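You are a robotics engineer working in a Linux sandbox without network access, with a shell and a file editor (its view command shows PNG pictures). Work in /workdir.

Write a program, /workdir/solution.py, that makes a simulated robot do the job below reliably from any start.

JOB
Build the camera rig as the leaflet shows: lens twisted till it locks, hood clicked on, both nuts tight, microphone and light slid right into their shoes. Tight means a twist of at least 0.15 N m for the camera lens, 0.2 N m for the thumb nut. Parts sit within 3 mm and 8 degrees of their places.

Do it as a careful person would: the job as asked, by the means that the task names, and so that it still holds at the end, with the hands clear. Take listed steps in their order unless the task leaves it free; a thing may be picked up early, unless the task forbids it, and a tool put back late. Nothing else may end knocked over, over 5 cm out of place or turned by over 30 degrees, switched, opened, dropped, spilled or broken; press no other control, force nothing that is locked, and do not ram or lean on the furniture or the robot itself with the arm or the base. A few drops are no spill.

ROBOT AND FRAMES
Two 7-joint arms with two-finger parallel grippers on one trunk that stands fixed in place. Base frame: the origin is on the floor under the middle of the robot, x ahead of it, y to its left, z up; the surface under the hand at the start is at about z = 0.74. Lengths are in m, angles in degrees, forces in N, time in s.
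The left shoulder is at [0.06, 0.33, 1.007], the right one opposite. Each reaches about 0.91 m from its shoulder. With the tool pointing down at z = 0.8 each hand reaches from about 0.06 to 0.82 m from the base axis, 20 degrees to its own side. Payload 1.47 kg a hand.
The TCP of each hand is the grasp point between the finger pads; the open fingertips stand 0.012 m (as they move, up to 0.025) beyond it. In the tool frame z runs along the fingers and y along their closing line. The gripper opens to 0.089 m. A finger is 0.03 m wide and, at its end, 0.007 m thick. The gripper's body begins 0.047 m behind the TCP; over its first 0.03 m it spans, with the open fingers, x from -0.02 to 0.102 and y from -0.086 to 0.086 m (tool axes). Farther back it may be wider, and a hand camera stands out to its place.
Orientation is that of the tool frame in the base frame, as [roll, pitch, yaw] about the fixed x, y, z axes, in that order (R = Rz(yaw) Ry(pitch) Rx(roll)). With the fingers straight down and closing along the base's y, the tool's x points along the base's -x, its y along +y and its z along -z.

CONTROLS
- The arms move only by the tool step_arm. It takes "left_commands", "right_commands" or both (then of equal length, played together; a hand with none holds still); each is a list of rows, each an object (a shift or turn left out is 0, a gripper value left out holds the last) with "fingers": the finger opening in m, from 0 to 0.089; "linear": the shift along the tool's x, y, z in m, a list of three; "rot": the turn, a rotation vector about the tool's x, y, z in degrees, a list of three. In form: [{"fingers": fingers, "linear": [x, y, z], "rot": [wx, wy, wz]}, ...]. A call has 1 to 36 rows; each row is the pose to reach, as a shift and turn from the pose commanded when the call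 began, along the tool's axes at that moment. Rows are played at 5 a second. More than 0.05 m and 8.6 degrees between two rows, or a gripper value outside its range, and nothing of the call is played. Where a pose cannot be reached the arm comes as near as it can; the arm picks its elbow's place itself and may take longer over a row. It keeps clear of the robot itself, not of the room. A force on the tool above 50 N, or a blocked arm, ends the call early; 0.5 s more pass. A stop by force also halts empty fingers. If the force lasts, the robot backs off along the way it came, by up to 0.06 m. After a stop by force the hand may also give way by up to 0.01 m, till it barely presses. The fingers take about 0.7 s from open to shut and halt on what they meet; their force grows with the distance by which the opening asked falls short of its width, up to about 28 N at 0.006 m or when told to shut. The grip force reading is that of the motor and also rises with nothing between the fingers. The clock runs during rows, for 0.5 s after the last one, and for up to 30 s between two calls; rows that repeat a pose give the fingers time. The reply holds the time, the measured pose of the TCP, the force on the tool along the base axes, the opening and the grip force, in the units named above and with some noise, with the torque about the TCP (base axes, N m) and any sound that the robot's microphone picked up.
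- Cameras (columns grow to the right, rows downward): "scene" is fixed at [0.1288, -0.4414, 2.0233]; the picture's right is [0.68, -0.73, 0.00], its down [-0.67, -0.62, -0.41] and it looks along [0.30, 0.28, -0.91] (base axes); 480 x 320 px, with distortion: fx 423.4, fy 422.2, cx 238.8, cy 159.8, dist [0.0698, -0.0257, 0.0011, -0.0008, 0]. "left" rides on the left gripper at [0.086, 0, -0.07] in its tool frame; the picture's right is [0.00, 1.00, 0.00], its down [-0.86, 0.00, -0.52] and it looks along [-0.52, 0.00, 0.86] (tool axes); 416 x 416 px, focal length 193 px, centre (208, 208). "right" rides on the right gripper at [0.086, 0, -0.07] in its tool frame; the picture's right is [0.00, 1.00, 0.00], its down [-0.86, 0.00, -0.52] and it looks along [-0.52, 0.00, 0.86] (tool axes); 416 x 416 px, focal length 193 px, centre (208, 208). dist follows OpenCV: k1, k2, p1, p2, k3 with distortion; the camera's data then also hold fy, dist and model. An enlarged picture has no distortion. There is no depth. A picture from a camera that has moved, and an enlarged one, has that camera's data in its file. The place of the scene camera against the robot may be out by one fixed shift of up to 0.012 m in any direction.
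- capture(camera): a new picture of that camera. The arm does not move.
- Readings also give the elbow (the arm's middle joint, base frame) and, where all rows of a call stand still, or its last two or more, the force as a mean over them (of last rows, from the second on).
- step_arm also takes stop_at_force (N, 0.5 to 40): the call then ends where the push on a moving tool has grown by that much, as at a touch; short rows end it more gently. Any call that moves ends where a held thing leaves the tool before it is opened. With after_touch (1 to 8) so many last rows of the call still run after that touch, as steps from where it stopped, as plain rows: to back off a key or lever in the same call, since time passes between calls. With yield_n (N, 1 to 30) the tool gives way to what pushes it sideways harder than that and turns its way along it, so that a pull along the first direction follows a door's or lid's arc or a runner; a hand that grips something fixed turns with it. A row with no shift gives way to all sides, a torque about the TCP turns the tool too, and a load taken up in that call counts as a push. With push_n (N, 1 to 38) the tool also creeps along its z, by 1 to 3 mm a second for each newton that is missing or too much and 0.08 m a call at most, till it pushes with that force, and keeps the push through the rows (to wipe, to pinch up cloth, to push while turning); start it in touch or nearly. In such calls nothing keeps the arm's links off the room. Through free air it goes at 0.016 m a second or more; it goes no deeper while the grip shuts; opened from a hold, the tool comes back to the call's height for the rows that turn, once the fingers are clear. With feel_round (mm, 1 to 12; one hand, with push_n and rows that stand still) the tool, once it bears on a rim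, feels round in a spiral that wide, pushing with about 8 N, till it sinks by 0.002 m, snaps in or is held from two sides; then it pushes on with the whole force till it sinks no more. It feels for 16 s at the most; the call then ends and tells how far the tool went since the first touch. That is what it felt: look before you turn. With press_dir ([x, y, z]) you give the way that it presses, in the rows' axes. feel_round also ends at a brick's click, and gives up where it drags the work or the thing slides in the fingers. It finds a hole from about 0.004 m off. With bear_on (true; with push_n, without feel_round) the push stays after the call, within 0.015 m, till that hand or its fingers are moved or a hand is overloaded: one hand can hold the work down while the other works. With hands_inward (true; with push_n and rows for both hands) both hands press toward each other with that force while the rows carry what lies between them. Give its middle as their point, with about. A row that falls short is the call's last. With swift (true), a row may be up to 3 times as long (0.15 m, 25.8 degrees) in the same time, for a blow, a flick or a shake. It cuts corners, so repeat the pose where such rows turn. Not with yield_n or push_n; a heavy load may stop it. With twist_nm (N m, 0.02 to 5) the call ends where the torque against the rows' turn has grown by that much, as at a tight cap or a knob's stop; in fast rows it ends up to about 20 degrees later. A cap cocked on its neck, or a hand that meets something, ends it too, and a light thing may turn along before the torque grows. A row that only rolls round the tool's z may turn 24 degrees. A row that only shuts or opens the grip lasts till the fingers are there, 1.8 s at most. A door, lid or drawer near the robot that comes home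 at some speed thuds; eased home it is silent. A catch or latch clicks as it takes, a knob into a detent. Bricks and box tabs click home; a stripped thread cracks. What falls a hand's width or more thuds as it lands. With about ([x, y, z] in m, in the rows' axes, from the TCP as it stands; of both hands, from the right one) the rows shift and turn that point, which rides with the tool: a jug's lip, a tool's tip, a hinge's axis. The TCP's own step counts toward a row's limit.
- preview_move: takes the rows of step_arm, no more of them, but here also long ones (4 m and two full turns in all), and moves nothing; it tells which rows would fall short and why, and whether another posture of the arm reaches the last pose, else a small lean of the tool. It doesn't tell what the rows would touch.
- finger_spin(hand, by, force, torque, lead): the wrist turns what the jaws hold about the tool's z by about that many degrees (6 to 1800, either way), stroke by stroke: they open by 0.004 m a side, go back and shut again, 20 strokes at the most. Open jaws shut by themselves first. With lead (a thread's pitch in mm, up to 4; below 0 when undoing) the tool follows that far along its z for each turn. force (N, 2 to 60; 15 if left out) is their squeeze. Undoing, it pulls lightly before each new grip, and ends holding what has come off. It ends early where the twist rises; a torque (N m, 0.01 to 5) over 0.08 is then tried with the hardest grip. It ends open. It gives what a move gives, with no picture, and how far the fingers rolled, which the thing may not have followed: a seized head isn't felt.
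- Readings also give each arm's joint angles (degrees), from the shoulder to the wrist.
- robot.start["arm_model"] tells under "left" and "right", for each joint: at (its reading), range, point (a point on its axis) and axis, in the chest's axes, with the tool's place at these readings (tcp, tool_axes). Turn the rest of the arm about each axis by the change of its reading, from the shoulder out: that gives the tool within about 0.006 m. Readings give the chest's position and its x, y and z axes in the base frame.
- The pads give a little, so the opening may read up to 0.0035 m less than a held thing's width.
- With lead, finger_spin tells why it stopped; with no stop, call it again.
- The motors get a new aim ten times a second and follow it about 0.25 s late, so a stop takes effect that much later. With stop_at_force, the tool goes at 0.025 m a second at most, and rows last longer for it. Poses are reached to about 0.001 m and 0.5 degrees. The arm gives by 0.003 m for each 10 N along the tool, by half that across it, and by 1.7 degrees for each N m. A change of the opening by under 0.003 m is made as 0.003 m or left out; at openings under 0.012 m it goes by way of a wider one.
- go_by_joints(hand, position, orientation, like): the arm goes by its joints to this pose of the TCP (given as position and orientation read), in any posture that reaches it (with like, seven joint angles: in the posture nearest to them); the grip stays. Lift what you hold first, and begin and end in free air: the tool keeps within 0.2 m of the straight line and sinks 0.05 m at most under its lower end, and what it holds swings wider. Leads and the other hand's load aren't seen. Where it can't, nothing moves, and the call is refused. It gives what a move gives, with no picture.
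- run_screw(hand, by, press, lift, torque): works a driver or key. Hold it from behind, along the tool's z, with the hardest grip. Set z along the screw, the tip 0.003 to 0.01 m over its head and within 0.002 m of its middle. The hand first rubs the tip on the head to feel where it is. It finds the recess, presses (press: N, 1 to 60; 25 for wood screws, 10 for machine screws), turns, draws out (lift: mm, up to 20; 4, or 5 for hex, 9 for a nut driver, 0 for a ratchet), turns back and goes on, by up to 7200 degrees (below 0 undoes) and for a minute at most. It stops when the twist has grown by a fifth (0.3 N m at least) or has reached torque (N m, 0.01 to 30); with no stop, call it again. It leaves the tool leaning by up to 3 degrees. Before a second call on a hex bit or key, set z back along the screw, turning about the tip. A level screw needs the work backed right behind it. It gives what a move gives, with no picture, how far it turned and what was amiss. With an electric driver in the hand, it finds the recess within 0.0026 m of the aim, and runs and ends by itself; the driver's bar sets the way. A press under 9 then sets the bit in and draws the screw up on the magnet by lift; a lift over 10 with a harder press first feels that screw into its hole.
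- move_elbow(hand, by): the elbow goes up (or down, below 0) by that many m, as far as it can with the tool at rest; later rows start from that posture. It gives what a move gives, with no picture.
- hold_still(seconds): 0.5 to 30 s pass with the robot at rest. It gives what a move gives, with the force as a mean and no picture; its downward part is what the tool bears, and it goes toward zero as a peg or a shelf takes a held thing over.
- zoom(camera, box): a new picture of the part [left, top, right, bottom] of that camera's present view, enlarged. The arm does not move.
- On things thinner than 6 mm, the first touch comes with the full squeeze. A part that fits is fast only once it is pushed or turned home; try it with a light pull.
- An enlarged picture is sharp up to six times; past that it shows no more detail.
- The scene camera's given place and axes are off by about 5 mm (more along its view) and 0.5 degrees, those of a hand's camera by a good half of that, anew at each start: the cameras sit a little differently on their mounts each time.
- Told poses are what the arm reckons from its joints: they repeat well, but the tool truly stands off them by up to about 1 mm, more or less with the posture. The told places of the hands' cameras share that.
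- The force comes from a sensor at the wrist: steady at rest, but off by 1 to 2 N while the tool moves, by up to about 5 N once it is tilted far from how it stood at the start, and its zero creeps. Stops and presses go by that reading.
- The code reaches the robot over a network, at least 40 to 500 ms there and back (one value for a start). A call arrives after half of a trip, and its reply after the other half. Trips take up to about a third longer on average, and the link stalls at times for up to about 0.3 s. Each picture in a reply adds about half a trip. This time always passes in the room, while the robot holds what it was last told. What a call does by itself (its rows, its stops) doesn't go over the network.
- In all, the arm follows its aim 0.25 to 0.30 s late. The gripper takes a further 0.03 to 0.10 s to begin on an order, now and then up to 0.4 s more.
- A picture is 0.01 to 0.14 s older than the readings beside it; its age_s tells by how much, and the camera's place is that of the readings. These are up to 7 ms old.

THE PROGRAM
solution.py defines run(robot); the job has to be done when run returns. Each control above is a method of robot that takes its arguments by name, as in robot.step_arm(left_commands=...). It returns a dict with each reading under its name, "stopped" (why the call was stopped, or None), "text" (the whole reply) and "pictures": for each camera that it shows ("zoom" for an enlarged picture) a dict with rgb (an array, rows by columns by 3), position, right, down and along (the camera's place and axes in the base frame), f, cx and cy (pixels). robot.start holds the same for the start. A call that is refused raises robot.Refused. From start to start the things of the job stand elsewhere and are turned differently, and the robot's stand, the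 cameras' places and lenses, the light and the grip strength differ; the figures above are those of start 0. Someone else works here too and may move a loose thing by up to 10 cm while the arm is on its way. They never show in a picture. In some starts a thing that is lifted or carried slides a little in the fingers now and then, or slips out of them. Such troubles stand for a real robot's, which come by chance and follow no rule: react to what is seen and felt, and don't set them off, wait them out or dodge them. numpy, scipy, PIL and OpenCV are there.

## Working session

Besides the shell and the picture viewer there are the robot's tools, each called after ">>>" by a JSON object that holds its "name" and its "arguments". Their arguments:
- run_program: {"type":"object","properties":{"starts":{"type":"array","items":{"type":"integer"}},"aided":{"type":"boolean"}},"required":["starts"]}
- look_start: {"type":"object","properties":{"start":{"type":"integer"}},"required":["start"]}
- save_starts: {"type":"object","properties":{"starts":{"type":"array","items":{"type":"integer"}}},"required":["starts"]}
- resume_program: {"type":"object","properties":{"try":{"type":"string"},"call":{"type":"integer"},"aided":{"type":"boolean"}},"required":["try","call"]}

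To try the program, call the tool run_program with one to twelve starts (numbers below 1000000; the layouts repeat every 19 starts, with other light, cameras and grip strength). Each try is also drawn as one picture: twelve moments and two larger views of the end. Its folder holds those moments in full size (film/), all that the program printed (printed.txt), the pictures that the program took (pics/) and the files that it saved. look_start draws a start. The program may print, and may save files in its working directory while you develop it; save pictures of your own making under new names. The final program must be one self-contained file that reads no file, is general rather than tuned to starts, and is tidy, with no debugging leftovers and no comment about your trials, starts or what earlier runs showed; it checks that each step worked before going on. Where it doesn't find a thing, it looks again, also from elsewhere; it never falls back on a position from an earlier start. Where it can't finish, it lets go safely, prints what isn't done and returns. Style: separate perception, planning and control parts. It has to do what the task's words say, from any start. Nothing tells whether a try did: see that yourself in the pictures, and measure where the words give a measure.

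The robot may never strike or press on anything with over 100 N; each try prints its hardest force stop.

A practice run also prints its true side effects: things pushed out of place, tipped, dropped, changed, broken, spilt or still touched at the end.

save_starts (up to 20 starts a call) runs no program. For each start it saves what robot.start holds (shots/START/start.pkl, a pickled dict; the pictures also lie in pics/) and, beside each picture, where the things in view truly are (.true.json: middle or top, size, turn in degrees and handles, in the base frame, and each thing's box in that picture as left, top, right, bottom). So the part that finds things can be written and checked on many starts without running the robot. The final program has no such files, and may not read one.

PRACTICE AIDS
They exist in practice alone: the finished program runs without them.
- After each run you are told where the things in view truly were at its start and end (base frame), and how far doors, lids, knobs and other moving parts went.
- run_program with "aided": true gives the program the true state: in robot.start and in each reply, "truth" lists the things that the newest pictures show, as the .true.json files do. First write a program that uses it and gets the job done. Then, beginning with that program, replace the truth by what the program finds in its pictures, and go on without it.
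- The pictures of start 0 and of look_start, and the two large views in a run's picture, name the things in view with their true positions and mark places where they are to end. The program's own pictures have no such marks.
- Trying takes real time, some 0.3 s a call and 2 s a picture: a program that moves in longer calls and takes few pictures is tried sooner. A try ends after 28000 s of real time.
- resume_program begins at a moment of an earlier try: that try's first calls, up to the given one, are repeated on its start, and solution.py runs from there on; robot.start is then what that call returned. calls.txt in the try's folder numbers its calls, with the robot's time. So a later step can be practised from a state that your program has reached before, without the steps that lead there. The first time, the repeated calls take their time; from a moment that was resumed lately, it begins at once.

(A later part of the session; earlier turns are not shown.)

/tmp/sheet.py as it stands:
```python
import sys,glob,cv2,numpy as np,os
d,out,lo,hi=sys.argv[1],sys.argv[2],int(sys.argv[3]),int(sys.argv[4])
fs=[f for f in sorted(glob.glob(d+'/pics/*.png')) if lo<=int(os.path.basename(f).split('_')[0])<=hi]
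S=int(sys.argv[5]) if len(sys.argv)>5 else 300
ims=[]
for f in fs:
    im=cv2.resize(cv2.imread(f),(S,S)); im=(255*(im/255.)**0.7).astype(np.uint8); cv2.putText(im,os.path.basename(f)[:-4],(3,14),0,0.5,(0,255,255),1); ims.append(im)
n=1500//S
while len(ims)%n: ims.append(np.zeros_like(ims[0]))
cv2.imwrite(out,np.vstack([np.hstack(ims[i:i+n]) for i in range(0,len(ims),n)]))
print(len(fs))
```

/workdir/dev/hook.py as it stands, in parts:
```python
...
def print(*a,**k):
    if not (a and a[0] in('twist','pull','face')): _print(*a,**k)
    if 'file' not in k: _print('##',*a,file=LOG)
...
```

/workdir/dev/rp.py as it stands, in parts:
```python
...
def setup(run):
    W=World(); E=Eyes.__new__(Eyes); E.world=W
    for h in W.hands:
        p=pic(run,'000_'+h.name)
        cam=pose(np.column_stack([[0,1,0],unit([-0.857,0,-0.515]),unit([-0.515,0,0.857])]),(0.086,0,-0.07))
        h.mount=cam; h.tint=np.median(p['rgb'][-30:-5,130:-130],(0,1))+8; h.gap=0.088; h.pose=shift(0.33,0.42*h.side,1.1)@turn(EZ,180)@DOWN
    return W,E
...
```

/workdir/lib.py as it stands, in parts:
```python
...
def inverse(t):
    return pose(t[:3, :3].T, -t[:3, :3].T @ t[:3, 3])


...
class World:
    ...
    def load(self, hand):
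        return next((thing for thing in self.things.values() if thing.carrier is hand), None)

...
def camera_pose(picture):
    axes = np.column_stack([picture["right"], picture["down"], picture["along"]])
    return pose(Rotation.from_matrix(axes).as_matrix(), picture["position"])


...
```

>>> {"name": "run_program", "arguments": {"starts": [241,252,253,254,255,256,257,258,260,262,265], "aided": false}}

```text
start 241: the program ran to its end; ended at 1381 s after 539 calls; force stops 0; side effects: none; picture: runs/065_start241/film.png
truly, at the start (base frame, m): rig base middle [0.668, -0.11, 0.793], turned -90.0 degrees; video camera middle [0.442, -0.019, 0.765], turned -91.0 degrees; battery pack middle [0.766, -0.238, 0.765], turned 104.0 degrees; top bar middle [0.791, -0.048, 0.762], turned -87.0 degrees; wooden grip middle [0.714, 0.129, 0.777], turned 78.0 degrees; wooden grip middle [0.566, 0.019, 0.777], turned -65.0 degrees; shotgun microphone middle [0.488, 0.081, 0.758], turned -75.0 degrees; video light middle [0.561, -0.282, 0.77], turned -52.0 degrees; amber filter middle [0.726, -0.358, 0.774], turned -79.0 degrees; camera lens middle [0.532, -0.12, 0.764], turned 50.0 degrees; lens hood middle [0.438, -0.212, 0.751], turned 11.0 degrees; thumb nut middle [0.656, 0.057, 0.747], turned -2.0 degrees; thumb nut middle [0.597, 0.134, 0.747], turned 96.0 degrees; large sail middle [0.505, -0.458, 0.784], turned -90.0 degrees; large sail middle [0.505, -0.513, 0.784], turned -90.0 degrees; sail stand middle [0.505, -0.515, 0.775], turned -90.0 degrees
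truly, at the end (base frame, m): rig base middle [0.671, -0.111, 0.793], turned -91.0 degrees; video camera middle [0.65, -0.111, 0.787], turned -91.0 degrees; battery pack middle [0.703, -0.112, 0.778], turned -91.0 degrees; top bar middle [0.654, -0.111, 0.835], turned -91.0 degrees; wooden grip middle [0.655, -0.004, 0.79], turned 81.0 degrees; wooden grip middle [0.652, -0.219, 0.79], turned -96.0 degrees; shotgun microphone middle [0.662, -0.063, 0.854], turned -91.0 degrees; video light middle [0.664, -0.159, 0.866], turned -91.0 degrees; amber filter middle [0.658, -0.159, 0.883], turned -91.0 degrees; camera lens middle [0.606, -0.111, 0.786], turned 89.0 degrees; lens hood middle [0.578, -0.11, 0.786], turned -91.0 degrees; thumb nut middle [0.652, -0.219, 0.843], turned -89.0 degrees; thumb nut middle [0.655, -0.003, 0.843], turned -153.0 degrees; large sail middle [0.505, -0.458, 0.784], turned -90.0 degrees; large sail middle [0.505, -0.513, 0.784], turned -90.0 degrees; large sail middle [0.505, -0.568, 0.784], turned -90.0 degrees
The rig is built.

start 252: the program ran to its end; ended at 1409 s after 577 calls; force stops 0; side effects: none; picture: runs/065_start252/film.png
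truly, at the start (base frame, m): rig base middle [0.714, -0.074, 0.793], turned -87.0 degrees; video camera middle [0.522, -0.031, 0.765], turned -98.0 degrees; battery pack middle [0.834, -0.331, 0.765], turned -103.0 degrees; top bar middle [0.835, -0.111, 0.762], turned -93.0 degrees; wooden grip middle [0.612, -0.132, 0.777], turned 6.0 degrees; wooden grip middle [0.619, -0.016, 0.777], turned 92.0 degrees; shotgun microphone middle [0.503, 0.097, 0.758], turned -43.0 degrees; video light middle [0.591, -0.33, 0.77], turned 14.0 degrees; amber filter middle [0.704, -0.304, 0.774], turned -111.0 degrees; camera lens middle [0.546, -0.141, 0.764], turned -92.0 degrees; lens hood middle [0.521, -0.255, 0.751], turned 164.0 degrees; thumb nut middle [0.585, 0.076, 0.747], turned 48.0 degrees; thumb nut middle [0.58, 0.186, 0.747], turned 171.0 degrees
truly, at the end (base frame, m): rig base middle [0.704, -0.063, 0.793], turned -90.0 degrees; video camera middle [0.683, -0.062, 0.787], turned -90.0 degrees; battery pack middle [0.737, -0.062, 0.778], turned -89.0 degrees; top bar middle [0.686, -0.063, 0.835], turned -89.0 degrees; wooden grip middle [0.686, 0.045, 0.79], turned 6.0 degrees; wooden grip middle [0.688, -0.171, 0.79], turned 156.0 degrees; shotgun microphone middle [0.693, -0.015, 0.854], turned -89.0 degrees; video light middle [0.698, -0.111, 0.866], turned -90.0 degrees; amber filter middle [0.691, -0.111, 0.883], turned -90.0 degrees; camera lens middle [0.639, -0.063, 0.786], turned 90.0 degrees; lens hood middle [0.611, -0.063, 0.786], turned 91.0 degrees; thumb nut middle [0.687, -0.171, 0.843], turned 1.0 degrees; thumb nut middle [0.686, 0.045, 0.843], turned 151.0 degrees; large sail middle [0.555, -0.459, 0.784], turned -90.0 degrees; large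 sail middle [0.555, -0.514, 0.784], turned -90.0 degrees; large sail middle [0.555, -0.569, 0.784], turned -90.0 degrees
hood: the hood is not where it was
The rig is built.

start 253: the program ran to its end; ended at 1498 s after 521 calls; force stops 0; side effects: none; picture: runs/065_start253/film.png
truly, at the start (base frame, m): rig base middle [0.681, -0.04, 0.793], turned -92.0 degrees; video camera middle [0.512, 0.036, 0.765], turned 153.0 degrees; battery pack middle [0.412, -0.228, 0.765], turned -108.0 degrees; top bar middle [0.795, -0.034, 0.762], turned -95.0 degrees; wooden grip middle [0.584, -0.059, 0.777], turned 115.0 degrees; wooden grip middle [0.778, 0.135, 0.777], turned -164.0 degrees; shotgun microphone middle [0.432, 0.177, 0.758], turned -78.0 degrees; video light middle [0.585, -0.301, 0.77], turned -65.0 degrees; amber filter middle [0.696, -0.315, 0.774], turned -102.0 degrees; camera lens middle [0.49, -0.084, 0.764], turned -87.0 degrees; lens hood middle [0.562, -0.17, 0.751], turned -38.0 degrees; thumb nut middle [0.679, 0.182, 0.747], turned -78.0 degrees; thumb nut middle [0.544, 0.15, 0.747], turned 52.0 degrees; large sail middle [0.505, -0.408, 0.784], turned -90.0 degrees; large sail middle [0.505, -0.463, 0.784], turned -90.0 degrees; long mast middle [0.67, -0.415, 0.813], turned -90.0 degrees
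truly, at the end (base frame, m): rig base middle [0.684, -0.041, 0.793], turned -93.0 degrees; video camera middle [0.663, -0.039, 0.787], turned -93.0 degrees; battery pack middle [0.716, -0.042, 0.778], turned -93.0 degrees; top bar middle [0.666, -0.04, 0.835], turned -93.0 degrees; wooden grip middle [0.661, -0.147, 0.79], turned 112.0 degrees; wooden grip middle [0.673, 0.068, 0.79], turned 131.0 degrees; shotgun microphone middle [0.676, 0.007, 0.854], turned -93.0 degrees; video light middle [0.674, -0.089, 0.866], turned -94.0 degrees; amber filter middle [0.668, -0.089, 0.883], turned -94.0 degrees; camera lens middle [0.619, -0.037, 0.786], turned 87.0 degrees; lens hood middle [0.591, -0.035, 0.786], turned -93.0 degrees; thumb nut middle [0.673, 0.068, 0.843], turned -99.0 degrees; thumb nut middle [0.661, -0.148, 0.843], turned 27.0 degrees; large sail middle [0.505, -0.408, 0.784], turned -90.0 degrees; large sail middle [0.505, -0.463, 0.784], turned -90.0 degrees; large sail middle [0.505, -0.518, 0.784], turned -90.0 degrees
The rig is built.

start 254: the program ran to its end; ended at 1780 s after 738 calls; force stops 0; side effects: none; picture: runs/065_start254/film.png
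truly, at the start (base frame, m): rig base middle [0.638, -0.124, 0.793], turned -90.0 degrees; video camera middle [0.404, -0.023, 0.765], turned -117.0 degrees; battery pack middle [0.523, -0.116, 0.765], turned 146.0 degrees; top bar middle [0.745, -0.01, 0.762], turned -92.0 degrees; wooden grip middle [0.4, 0.144, 0.777], turned -146.0 degrees; wooden grip middle [0.574, 0.108, 0.777], turned 152.0 degrees; shotgun microphone middle [0.397, 0.086, 0.758], turned 97.0 degrees; video light middle [0.479, -0.316, 0.77], turned -80.0 degrees; amber filter middle [0.559, -0.316, 0.774], turned -58.0 degrees; camera lens middle [0.437, -0.139, 0.764], turned 157.0 degrees; lens hood middle [0.39, -0.346, 0.751], turned 59.0 degrees; thumb nut middle [0.518, 0.05, 0.747], turned 87.0 degrees; thumb nut middle [0.499, 0.152, 0.747], turned -71.0 degrees; filter block middle [0.558, -0.317, 0.749], turned -58.0 degrees; large sail middle [0.455, -0.458, 0.784], turned -90.0 degrees; large sail middle [0.455, -0.513, 0.784], turned -90.0 degrees
truly, at the end (base frame, m): rig base middle [0.641, -0.125, 0.793], turned -91.0 degrees; video camera middle [0.62, -0.125, 0.787], turned -91.0 degrees; battery pack middle [0.673, -0.125, 0.778], turned 89.0 degrees; top bar middle [0.623, -0.125, 0.835], turned -91.0 degrees; wooden grip middle [0.625, -0.017, 0.79], turned -134.0 degrees; wooden grip middle [0.623, -0.233, 0.79], turned 179.0 degrees; shotgun microphone middle [0.631, -0.077, 0.854], turned -91.0 degrees; video light middle [0.633, -0.173, 0.866], turned -91.0 degrees; amber filter middle [0.627, -0.173, 0.883], turned -91.0 degrees; camera lens middle [0.576, -0.124, 0.786], turned -91.0 degrees; lens hood middle [0.548, -0.124, 0.786], turned -91.0 degrees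; thumb nut middle [0.622, -0.233, 0.843], turned 63.0 degrees; thumb nut middle [0.625, -0.017, 0.843], turned -89.0 degrees; large sail middle [0.455, -0.458, 0.784], turned -90.0 degrees; large sail middle [0.455, -0.513, 0.784], turned -90.0 degrees; large sail middle [0.455, -0.568, 0.784], turned -90.0 degrees
lens: the lens did not go into its place
The rig is built.

start 255: the program ran to its end; ended at 1371 s after 563 calls; force stops 0; side effects: none; picture: runs/065_start255/film.png
truly, at the start (base frame, m): rig base middle [0.621, -0.105, 0.793], turned -95.0 degrees; video camera middle [0.438, -0.024, 0.765], turned -4.0 degrees; battery pack middle [0.44, -0.34, 0.765], turned -45.0 degrees; top bar middle [0.739, -0.078, 0.762], turned -91.0 degrees; wooden grip middle [0.663, 0.106, 0.777], turned -86.0 degrees; wooden grip middle [0.562, 0.17, 0.777], turned -131.0 degrees; shotgun microphone middle [0.404, 0.062, 0.758], turned 85.0 degrees; video light middle [0.515, -0.375, 0.77], turned 97.0 degrees; amber filter middle [0.676, -0.369, 0.774], turned -122.0 degrees; camera lens middle [0.494, -0.135, 0.764], turned -159.0 degrees; lens hood middle [0.408, -0.216, 0.751], turned -83.0 degrees; thumb nut middle [0.496, 0.056, 0.747], turned -144.0 degrees; thumb nut middle [0.469, 0.137, 0.747], turned -91.0 degrees
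truly, at the end (base frame, m): rig base middle [0.622, -0.108, 0.793], turned -96.0 degrees; video camera middle [0.602, -0.105, 0.787], turned -96.0 degrees; battery pack middle [0.654, -0.111, 0.778], turned -96.0 degrees; top bar middle [0.605, -0.106, 0.835], turned -96.0 degrees; wooden grip middle [0.593, -0.213, 0.79], turned 178.0 degrees; wooden grip middle [0.617, 0.002, 0.79], turned -108.0 degrees; shotgun microphone middle [0.617, -0.06, 0.854], turned -96.0 degrees; video light middle [0.61, -0.155, 0.866], turned -96.0 degrees; amber filter middle [0.604, -0.154, 0.883], turned -96.0 degrees; camera lens middle [0.558, -0.1, 0.786], turned -97.0 degrees; lens hood middle [0.529, -0.097, 0.786], turned -96.0 degrees; thumb nut middle [0.593, -0.213, 0.843], turned 37.0 degrees; thumb nut middle [0.616, 0.001, 0.843], turned -126.0 degrees; large sail middle [0.455, -0.459, 0.784], turned -90.0 degrees; large sail middle [0.455, -0.514, 0.784], turned -90.0 degrees; large sail middle [0.455, -0.569, 0.784], turned -90.0 degrees
left grip: it slipped
filter: it slipped
The rig is built.

start 256: the program ran to its end; ended at 1423 s after 536 calls; force stops 0; side effects: none; picture: runs/065_start256/film.png
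truly, at the start (base frame, m): rig base middle [0.618, -0.232, 0.793], turned 88.0 degrees; video camera middle [0.449, -0.096, 0.765], turned -11.0 degrees; battery pack middle [0.4, -0.431, 0.765], turned 20.0 degrees; top bar middle [0.731, -0.151, 0.762], turned -90.0 degrees; wooden grip middle [0.662, -0.042, 0.777], turned -57.0 degrees; wooden grip middle [0.422, -0.018, 0.777], turned 97.0 degrees; shotgun microphone middle [0.36, 0.028, 0.758], turned -158.0 degrees; video light middle [0.552, -0.407, 0.77], turned 165.0 degrees; amber filter middle [0.635, -0.474, 0.774], turned -81.0 degrees; camera lens middle [0.452, -0.267, 0.764], turned 10.0 degrees; lens hood middle [0.372, -0.316, 0.751], turned 10.0 degrees; thumb nut middle [0.559, -0.011, 0.747], turned -56.0 degrees; thumb nut middle [0.482, 0.054, 0.747], turned 65.0 degrees; large sail middle [0.455, -0.558, 0.784], turned -90.0 degrees; bar rest middle [0.731, -0.151, 0.747], turned -90.0 degrees
truly, at the end (base frame, m): rig base middle [0.627, -0.236, 0.793], turned -92.0 degrees; video camera middle [0.607, -0.235, 0.787], turned -93.0 degrees; battery pack middle [0.659, -0.237, 0.778], turned -92.0 degrees; top bar middle [0.609, -0.235, 0.835], turned -92.0 degrees; wooden grip middle [0.606, -0.343, 0.79], turned -3.0 degrees; wooden grip middle [0.614, -0.127, 0.79], turned 95.0 degrees; shotgun microphone middle [0.618, -0.188, 0.854], turned -92.0 degrees; video light middle [0.618, -0.283, 0.866], turned -93.0 degrees; amber filter middle [0.611, -0.284, 0.883], turned -93.0 degrees; camera lens middle [0.563, -0.232, 0.786], turned -93.0 degrees; lens hood middle [0.534, -0.231, 0.786], turned -93.0 degrees; thumb nut middle [0.605, -0.343, 0.843], turned -79.0 degrees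; thumb nut middle [0.614, -0.127, 0.843], turned 45.0 degrees; large sail middle [0.455, -0.558, 0.784], turned -90.0 degrees; large sail middle [0.455, -0.613, 0.784], turned -90.0 degrees; large sail middle [0.455, -0.668, 0.784], turned -90.0 degrees
camera: it slipped
The rig is built.

start 257: the program ran to its end; ended at 1380 s after 533 calls; force stops 0; side effects: none; picture: runs/065_start257/film.png
truly, at the start (base frame, m): rig base middle [0.618, -0.06, 0.793], turned -90.0 degrees; video camera middle [0.407, 0.026, 0.765], turned -69.0 degrees; battery pack middle [0.709, -0.299, 0.765], turned -64.0 degrees; top bar middle [0.745, -0.036, 0.762], turned -82.0 degrees; wooden grip middle [0.599, 0.132, 0.777], turned 130.0 degrees; wooden grip middle [0.725, 0.174, 0.777], turned 81.0 degrees; shotgun microphone middle [0.43, 0.186, 0.758], turned 5.0 degrees; video light middle [0.526, -0.237, 0.77], turned -84.0 degrees; amber filter middle [0.631, -0.31, 0.774], turned -76.0 degrees; camera lens middle [0.47, -0.142, 0.764], turned -113.0 degrees; lens hood middle [0.396, -0.236, 0.751], turned 74.0 degrees; thumb nut middle [0.497, 0.037, 0.747], turned -13.0 degrees; thumb nut middle [0.498, 0.112, 0.747], turned -119.0 degrees; large sail middle [0.455, -0.408, 0.784], turned -90.0 degrees; large sail middle [0.455, -0.463, 0.784], turned -90.0 degrees; long mast middle [0.62, -0.415, 0.813], turned -90.0 degrees
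truly, at the end (base frame, m): rig base middle [0.624, -0.063, 0.793], turned -91.0 degrees; video camera middle [0.603, -0.062, 0.787], turned -91.0 degrees; battery pack middle [0.656, -0.063, 0.778], turned -91.0 degrees; top bar middle [0.606, -0.062, 0.835], turned -91.0 degrees; wooden grip middle [0.605, -0.17, 0.79], turned 69.0 degrees; wooden grip middle [0.608, 0.046, 0.79], turned 117.0 degrees; shotgun microphone middle [0.614, -0.014, 0.854], turned -91.0 degrees; video light middle [0.616, -0.11, 0.866], turned -92.0 degrees; amber filter middle [0.61, -0.11, 0.883], turned -92.0 degrees; camera lens middle [0.559, -0.061, 0.786], turned 89.0 degrees; lens hood middle [0.53, -0.061, 0.786], turned 89.0 degrees; thumb nut middle [0.605, -0.171, 0.843], turned -28.0 degrees; thumb nut middle [0.608, 0.045, 0.843], turned -151.0 degrees; large sail middle [0.455, -0.408, 0.784], turned -90.0 degrees; large sail middle [0.455, -0.463, 0.784], turned -90.0 degrees; large sail middle [0.455, -0.518, 0.784], turned -90.0 degrees
The rig is built.

start 258: the program ran to its end; ended at 1433 s after 611 calls; force stops 0; side effects: none; picture: runs/065_start258/film.png
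truly, at the start (base frame, m): rig base middle [0.678, -0.219, 0.793], turned -91.0 degrees; video camera middle [0.477, -0.108, 0.765], turned -77.0 degrees; battery pack middle [0.778, -0.425, 0.765], turned -21.0 degrees; top bar middle [0.785, -0.213, 0.762], turned -95.0 degrees; wooden grip middle [0.572, -0.131, 0.777], turned -20.0 degrees; wooden grip middle [0.55, -0.23, 0.777], turned 12.0 degrees; shotgun microphone middle [0.455, 0.014, 0.758], turned 138.0 degrees; video light middle [0.48, -0.419, 0.77], turned -148.0 degrees; amber filter middle [0.688, -0.458, 0.774], turned -126.0 degrees; camera lens middle [0.449, -0.231, 0.764], turned 115.0 degrees; lens hood middle [0.492, -0.334, 0.751], turned 168.0 degrees; thumb nut middle [0.69, 0.017, 0.747], turned -115.0 degrees; thumb nut middle [0.627, 0.012, 0.747], turned 86.0 degrees; large sail middle [0.505, -0.558, 0.784], turned -90.0 degrees
truly, at the end (base frame, m): rig base middle [0.682, -0.22, 0.793], turned -91.0 degrees; video camera middle [0.661, -0.219, 0.787], turned -91.0 degrees; battery pack middle [0.714, -0.221, 0.778], turned 89.0 degrees; top bar middle [0.665, -0.219, 0.835], turned -91.0 degrees; wooden grip middle [0.662, -0.327, 0.79], turned -51.0 degrees; wooden grip middle [0.668, -0.111, 0.79], turned 10.0 degrees; shotgun microphone middle [0.674, -0.172, 0.854], turned -91.0 degrees; video light middle [0.675, -0.267, 0.866], turned -92.0 degrees; amber filter middle [0.668, -0.267, 0.883], turned -92.0 degrees; camera lens middle [0.617, -0.218, 0.786], turned 89.0 degrees; lens hood middle [0.589, -0.218, 0.786], turned 89.0 degrees; thumb nut middle [0.668, -0.112, 0.843], turned -135.0 degrees; thumb nut middle [0.662, -0.328, 0.843], turned 67.0 degrees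; large sail middle [0.505, -0.558, 0.784], turned -90.0 degrees; large sail middle [0.505, -0.613, 0.784], turned -90.0 degrees; large sail middle [0.505, -0.668, 0.784], turned -90.0 degrees
lens: it slipped
hood: it slipped
The rig is built.

start 260: the program ran to its end; ended at 836 s after 351 calls; force stops 0; side effects: none; picture: runs/065_start260/film.png
truly, at the start (base frame, m): rig base middle [0.668, -0.11, 0.793], turned -90.0 degrees; video camera middle [0.442, -0.019, 0.765], turned -91.0 degrees; battery pack middle [0.766, -0.238, 0.765], turned 104.0 degrees; top bar middle [0.791, -0.048, 0.762], turned -87.0 degrees; wooden grip middle [0.714, 0.129, 0.777], turned 78.0 degrees; wooden grip middle [0.566, 0.019, 0.777], turned -65.0 degrees; shotgun microphone middle [0.488, 0.081, 0.758], turned -75.0 degrees; video light middle [0.561, -0.282, 0.77], turned -52.0 degrees; amber filter middle [0.726, -0.358, 0.774], turned -79.0 degrees; camera lens middle [0.532, -0.12, 0.764], turned 50.0 degrees; lens hood middle [0.438, -0.212, 0.751], turned 11.0 degrees; thumb nut middle [0.656, 0.057, 0.747], turned -2.0 degrees; thumb nut middle [0.597, 0.134, 0.747], turned 96.0 degrees; large sail middle [0.505, -0.458, 0.784], turned -90.0 degrees; large sail middle [0.505, -0.513, 0.784], turned -90.0 degrees
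truly, at the end (base frame, m): rig base middle [0.67, -0.111, 0.793], turned -90.0 degrees; video camera middle [0.641, -0.11, 0.791], turned -91.0 degrees; battery pack middle [0.702, -0.111, 0.778], turned -90.0 degrees; top bar middle [0.79, -0.049, 0.762], turned -86.0 degrees; wooden grip middle [0.654, -0.003, 0.79], turned 82.0 degrees; wooden grip middle [0.652, -0.218, 0.79], turned -95.0 degrees; shotgun microphone middle [0.488, 0.081, 0.758], turned -75.0 degrees; video light middle [0.561, -0.282, 0.77], turned -52.0 degrees; amber filter middle [0.726, -0.358, 0.774], turned -79.0 degrees; camera lens middle [0.599, -0.11, 0.778], turned 78.0 degrees; lens hood middle [0.572, -0.109, 0.77], turned -129.0 degrees; thumb nut middle [0.455, -0.028, 0.747], turned -67.0 degrees; thumb nut middle [0.597, 0.134, 0.747], turned 96.0 degrees; large sail middle [0.505, -0.458, 0.784], turned -90.0 degrees; large sail middle [0.505, -0.513, 0.784], turned -90.0 degrees; large sail middle [0.505, -0.568, 0.784], turned -90.0 degrees
bar: the right hand did not get to its pose (it fell short)
bar: the bar does not show in the fingers
bar: there is no place to set the bar down
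bar: the bar does not show in the fingers
bar: the bar does not show in the fingers
bar: there is no place to set the bar down
bar: the bar does not show in the fingers
giving up on the bar
Not done: bar, left nut, right nut, microphone, light, filter

start 262: the program ran to its end; ended at 1262 s after 554 calls; force stops 0; side effects: none; picture: runs/065_start262/film.png
truly, at the start (base frame, m): rig base middle [0.622, -0.112, 0.793], turned -91.0 degrees; video camera middle [0.426, -0.021, 0.765], turned -47.0 degrees; battery pack middle [0.558, -0.442, 0.765], turned -69.0 degrees; top bar middle [0.741, -0.068, 0.762], turned -96.0 degrees; wooden grip middle [0.412, 0.156, 0.777], turned 176.0 degrees; wooden grip middle [0.607, 0.083, 0.777], turned -108.0 degrees; shotgun microphone middle [0.408, 0.085, 0.758], turned -83.0 degrees; video light middle [0.486, -0.283, 0.77], turned -107.0 degrees; amber filter middle [0.585, -0.321, 0.774], turned -102.0 degrees; camera lens middle [0.4, -0.131, 0.764], turned -98.0 degrees; lens hood middle [0.408, -0.33, 0.751], turned -151.0 degrees; thumb nut middle [0.544, 0.099, 0.747], turned -8.0 degrees; thumb nut middle [0.592, 0.15, 0.747], turned -163.0 degrees; large sail middle [0.455, -0.459, 0.784], turned -90.0 degrees; filter block middle [0.584, -0.321, 0.749], turned -102.0 degrees
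truly, at the end (base frame, m): rig base middle [0.626, -0.113, 0.793], turned -92.0 degrees; video camera middle [0.605, -0.112, 0.787], turned -92.0 degrees; battery pack middle [0.659, -0.114, 0.778], turned 88.0 degrees; top bar middle [0.609, -0.112, 0.835], turned -92.0 degrees; wooden grip middle [0.613, -0.004, 0.79], turned 175.0 degrees; wooden grip middle [0.606, -0.22, 0.79], turned -50.0 degrees; shotgun microphone middle [0.618, -0.064, 0.854], turned -92.0 degrees; video light middle [0.618, -0.161, 0.866], turned -92.0 degrees; amber filter middle [0.611, -0.161, 0.883], turned -92.0 degrees; camera lens middle [0.561, -0.111, 0.786], turned 88.0 degrees; lens hood middle [0.533, -0.11, 0.786], turned 88.0 degrees; thumb nut middle [0.605, -0.22, 0.843], turned -30.0 degrees; thumb nut middle [0.612, -0.005, 0.843], turned 175.0 degrees; large sail middle [0.455, -0.459, 0.784], turned -90.0 degrees; large sail middle [0.455, -0.514, 0.784], turned -90.0 degrees; large sail middle [0.455, -0.569, 0.784], turned -90.0 degrees
microphone: the microphone is not in its place
The rig is built.

start 265: the program ran to its end; ended at 1584 s after 552 calls; force stops 0; side effects: none; picture: runs/065_start265/film.png
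truly, at the start (base frame, m): rig base middle [0.679, -0.043, 0.793], turned -84.0 degrees; video camera middle [0.532, 0.03, 0.765], turned -104.0 degrees; battery pack middle [0.472, -0.259, 0.765], turned 46.0 degrees; top bar middle [0.793, 0.034, 0.762], turned -90.0 degrees; wooden grip middle [0.657, -0.215, 0.777], turned -153.0 degrees; wooden grip middle [0.763, 0.197, 0.777], turned 77.0 degrees; shotgun microphone middle [0.468, 0.165, 0.758], turned 56.0 degrees; video light middle [0.551, -0.308, 0.77], turned 63.0 degrees; amber filter middle [0.77, -0.243, 0.774], turned -76.0 degrees; camera lens middle [0.433, 0.047, 0.764], turned 153.0 degrees; lens hood middle [0.54, -0.114, 0.751], turned -69.0 degrees; thumb nut middle [0.693, 0.191, 0.747], turned 80.0 degrees; thumb nut middle [0.574, 0.14, 0.747], turned 71.0 degrees; large sail middle [0.505, -0.408, 0.784], turned -90.0 degrees; large sail middle [0.505, -0.463, 0.784], turned -90.0 degrees; long mast middle [0.67, -0.415, 0.813], turned -90.0 degrees
truly, at the end (base frame, m): rig base middle [0.681, -0.043, 0.793], turned -88.0 degrees; video camera middle [0.661, -0.044, 0.787], turned -88.0 degrees; battery pack middle [0.713, -0.042, 0.778], turned 93.0 degrees; top bar middle [0.662, -0.044, 0.835], turned -88.0 degrees; wooden grip middle [0.668, -0.152, 0.79], turned -151.0 degrees; wooden grip middle [0.658, 0.063, 0.79], turned 51.0 degrees; shotgun microphone middle [0.668, 0.004, 0.854], turned -87.0 degrees; video light middle [0.675, -0.091, 0.866], turned -88.0 degrees; amber filter middle [0.669, -0.091, 0.883], turned -88.0 degrees; camera lens middle [0.617, -0.046, 0.786], turned 92.0 degrees; lens hood middle [0.588, -0.047, 0.786], turned -88.0 degrees; thumb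 nut middle [0.659, 0.064, 0.843], turned 64.0 degrees; thumb nut middle [0.668, -0.152, 0.843], turned 53.0 degrees; large sail middle [0.505, -0.408, 0.784], turned -90.0 degrees; large sail middle [0.505, -0.463, 0.784], turned -90.0 degrees; large sail middle [0.505, -0.518, 0.784], turned -90.0 degrees
camera: the camera is not where it was
The rig is built.
```

```bash
cd /workdir; cut -c1-60 runs/065_start260/calls.txt | sed -n 315,352p | tr '\n' ';'; echo; n=$(ls runs/065_start260/pics/*.png | tail -13 | head -1 | xargs basename | cut -c1-3); python3 /tmp/sheet.py runs/065_start260 /tmp/a.png $((10#$n)) 900 375; cat > dev/t260.py <<'E'
from rp import *
W,E=setup('065_start260')
np.set_printoptions(precision=3,suppress=True)
for run,sl in (('065_start260',slice(-13,None)),('065_start241',None),('060_start222',None)):
    fs=sorted(glob.glob(f'/workdir/runs/{run}/pics/*_zoom.json'))
    for f in (fs[sl] if sl else fs):
        at=camera_pose(json.load(open(f)))@inverse(W.hands[1].mount)
        if sl or (at[0,3]>0.775 and abs(at[0,1])>0.8 and abs(at[1,3]+0.04)<0.05): print(run,f[-13:-10],at[:3,3],at[:3,1],at[:3,2])
E
cd dev; python3 t260.py
```

```text
315 726.0 s step_arm;316 727.4 s step_arm;317 729.6 s step_arm;318 730.0 s zoom;319 730.7 s zoom;320 742.8 s go_by_joints;321 745.6 s step_arm;322 748.6 s go_by_joints;323 751.8 s step_arm;324 752.2 s zoom;325 755.5 s step_arm;326 756.0 s zoom;327 759.5 s step_arm;328 761.5 s step_arm;329 763.4 s step_arm;330 763.9 s zoom;331 764.9 s zoom;332 766.0 s zoom;333 766.8 s preview_move;334 771.0 s step_arm;335 772.4 s step_arm;336 774.7 s step_arm;337 775.2 s zoom;338 778.8 s step_arm;339 785.6 s zoom;340 788.3 s zoom;341 797.2 s zoom;342 814.1 s step_arm;343 817.6 s step_arm;344 824.2 s step_arm;345 825.6 s step_arm;346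 827.0 s step_arm;347 829.4 s step_arm;348 832.1 s step_arm;349 835.8 s go_by_joints;
13
065_start260 356 [ 0.654 -0.217  0.907] [-0.008 -1.     0.   ] [-0.247  0.002 -0.969]
065_start260 357 [ 0.527 -0.138  1.019] [ 0.351 -0.614  0.706] [ 0.512 -0.505 -0.694]
065_start260 365 [ 0.67  -0.218  0.866] [-0.004 -1.    -0.002] [-0.238  0.003 -0.971]
065_start260 366 [ 0.527 -0.138  1.019] [ 0.351 -0.614  0.706] [ 0.512 -0.505 -0.694]
065_start260 371 [ 0.764 -0.052  0.855] [-0.964 -0.051 -0.262] [ 0.239  0.274 -0.931]
065_start260 373 [ 0.775 -0.038  0.812] [-0.963 -0.059 -0.262] [ 0.237  0.277 -0.931]
065_start260 377 [ 0.784 -0.027  0.805] [-0.964 -0.051 -0.262] [ 0.239  0.276 -0.931]
065_start260 378 [ 0.784 -0.027  0.806] [-0.964 -0.051 -0.262] [ 0.239  0.275 -0.931]
065_start260 379 [ 0.784 -0.027  0.805] [-0.964 -0.051 -0.262] [ 0.239  0.275 -0.931]
065_start260 385 [ 0.647 -0.084  0.988] [-0.977  0.023 -0.213] [ 0.214  0.027 -0.976]
065_start260 387 [ 0.647 -0.084  0.998] [-0.977  0.023 -0.213] [ 0.214  0.027 -0.976]
065_start260 388 [ 0.647 -0.084  0.998] [-0.977  0.023 -0.213] [ 0.214  0.027 -0.976]
065_start260 389 [ 0.647 -0.084  0.998] [-0.977  0.023 -0.213] [ 0.214  0.027 -0.976]
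065_start241 335 [ 0.777 -0.038  0.813] [-0.965 -0.053 -0.258] [ 0.234  0.276 -0.932]
065_start241 339 [ 0.787 -0.028  0.806] [-0.965 -0.053 -0.257] [ 0.234  0.271 -0.934]
065_start241 340 [ 0.787 -0.028  0.805] [-0.965 -0.054 -0.257] [ 0.234  0.271 -0.934]
060_start222 355 [ 0.777 -0.039  0.811] [-0.964 -0.054 -0.26 ] [ 0.235  0.281 -0.93 ]
060_start222 360 [ 0.785 -0.028  0.803] [-0.964 -0.056 -0.259] [ 0.234  0.275 -0.932]
```

View /tmp/a.png

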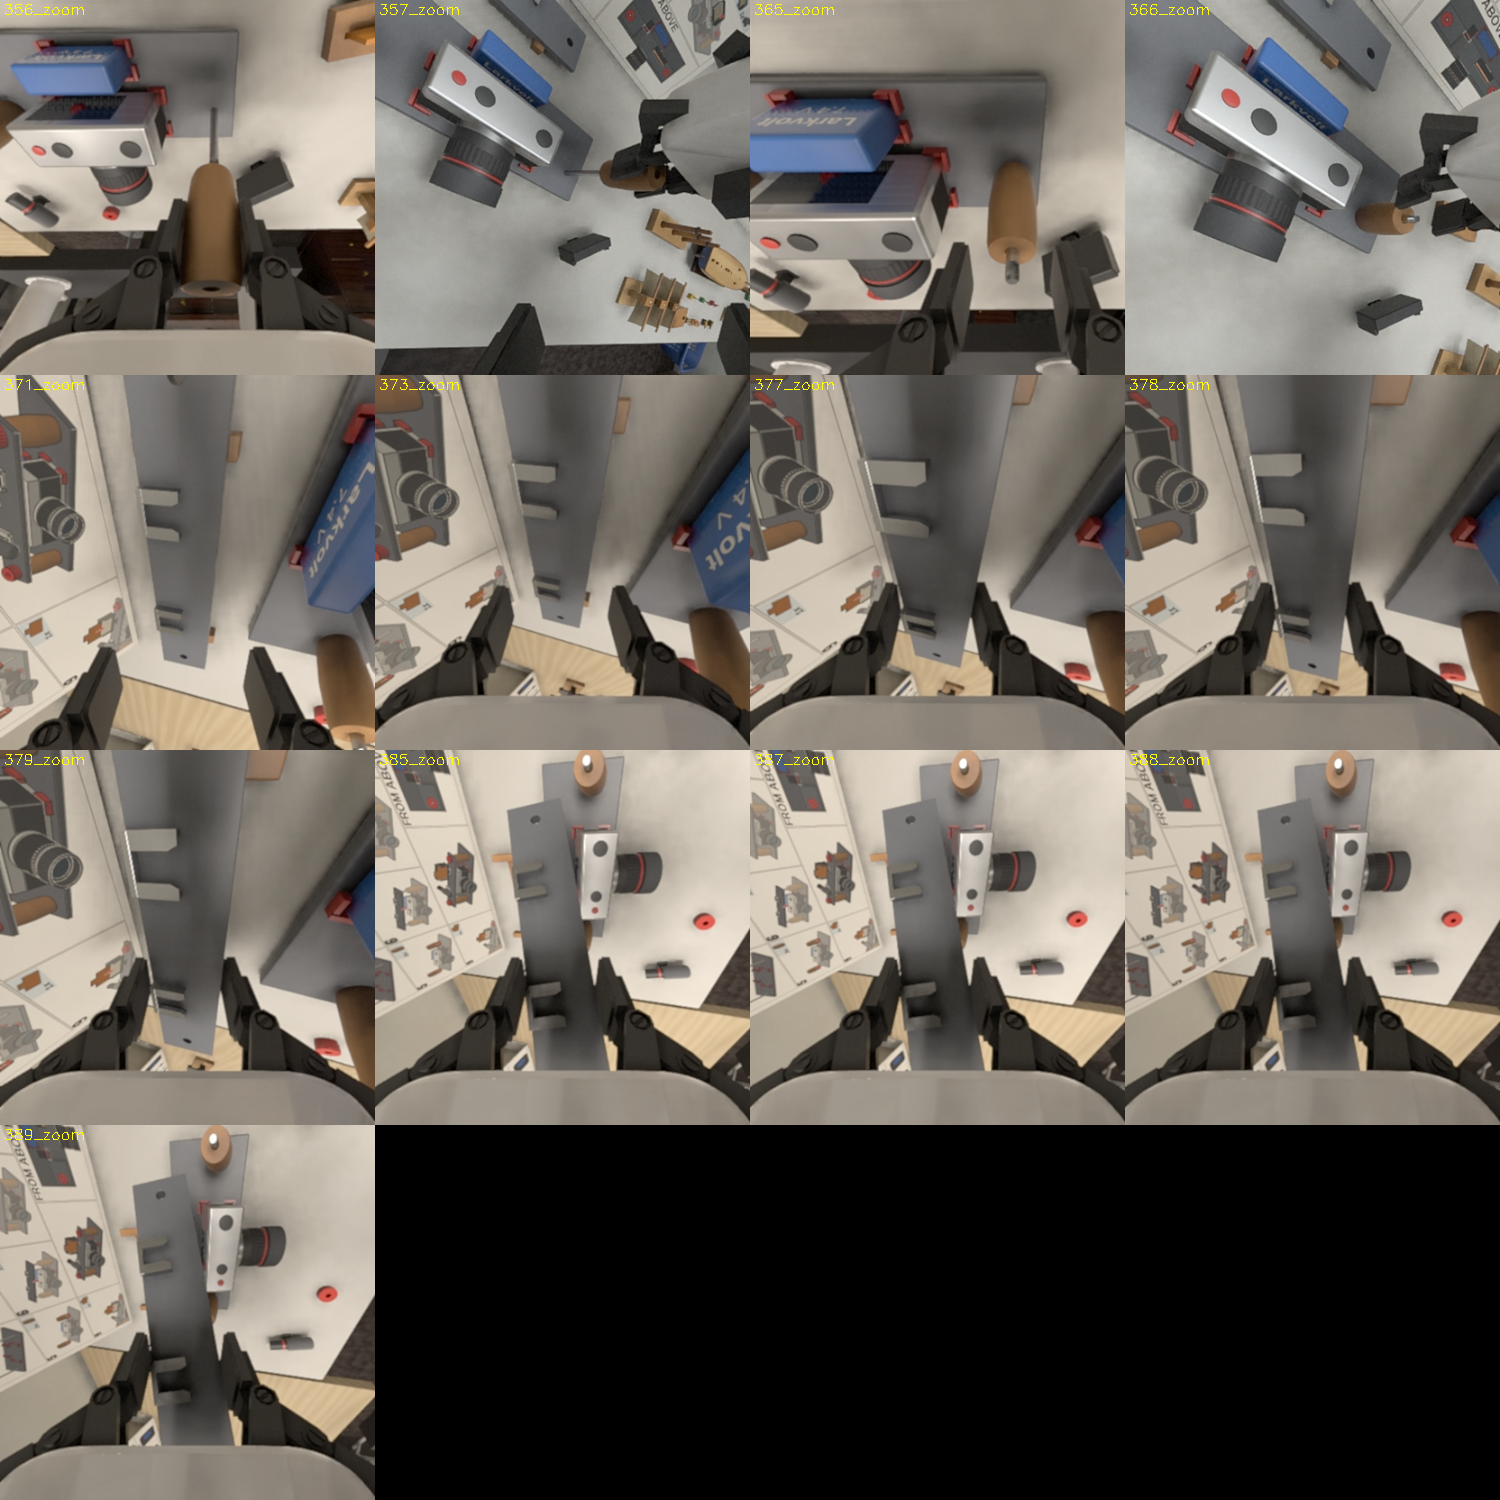

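```bash
cd /workdir && cmp solution.py runs/065_start260/solution.py && echo "same as tested"; grep -c "truth\|pickle\|open(" solution.py; grep -il "traceback" runs/065_start*/printed.txt; grep -l "The rig is built" runs/065_start*/printed.txt | wc -l
```

```text
same as tested
0
10
```

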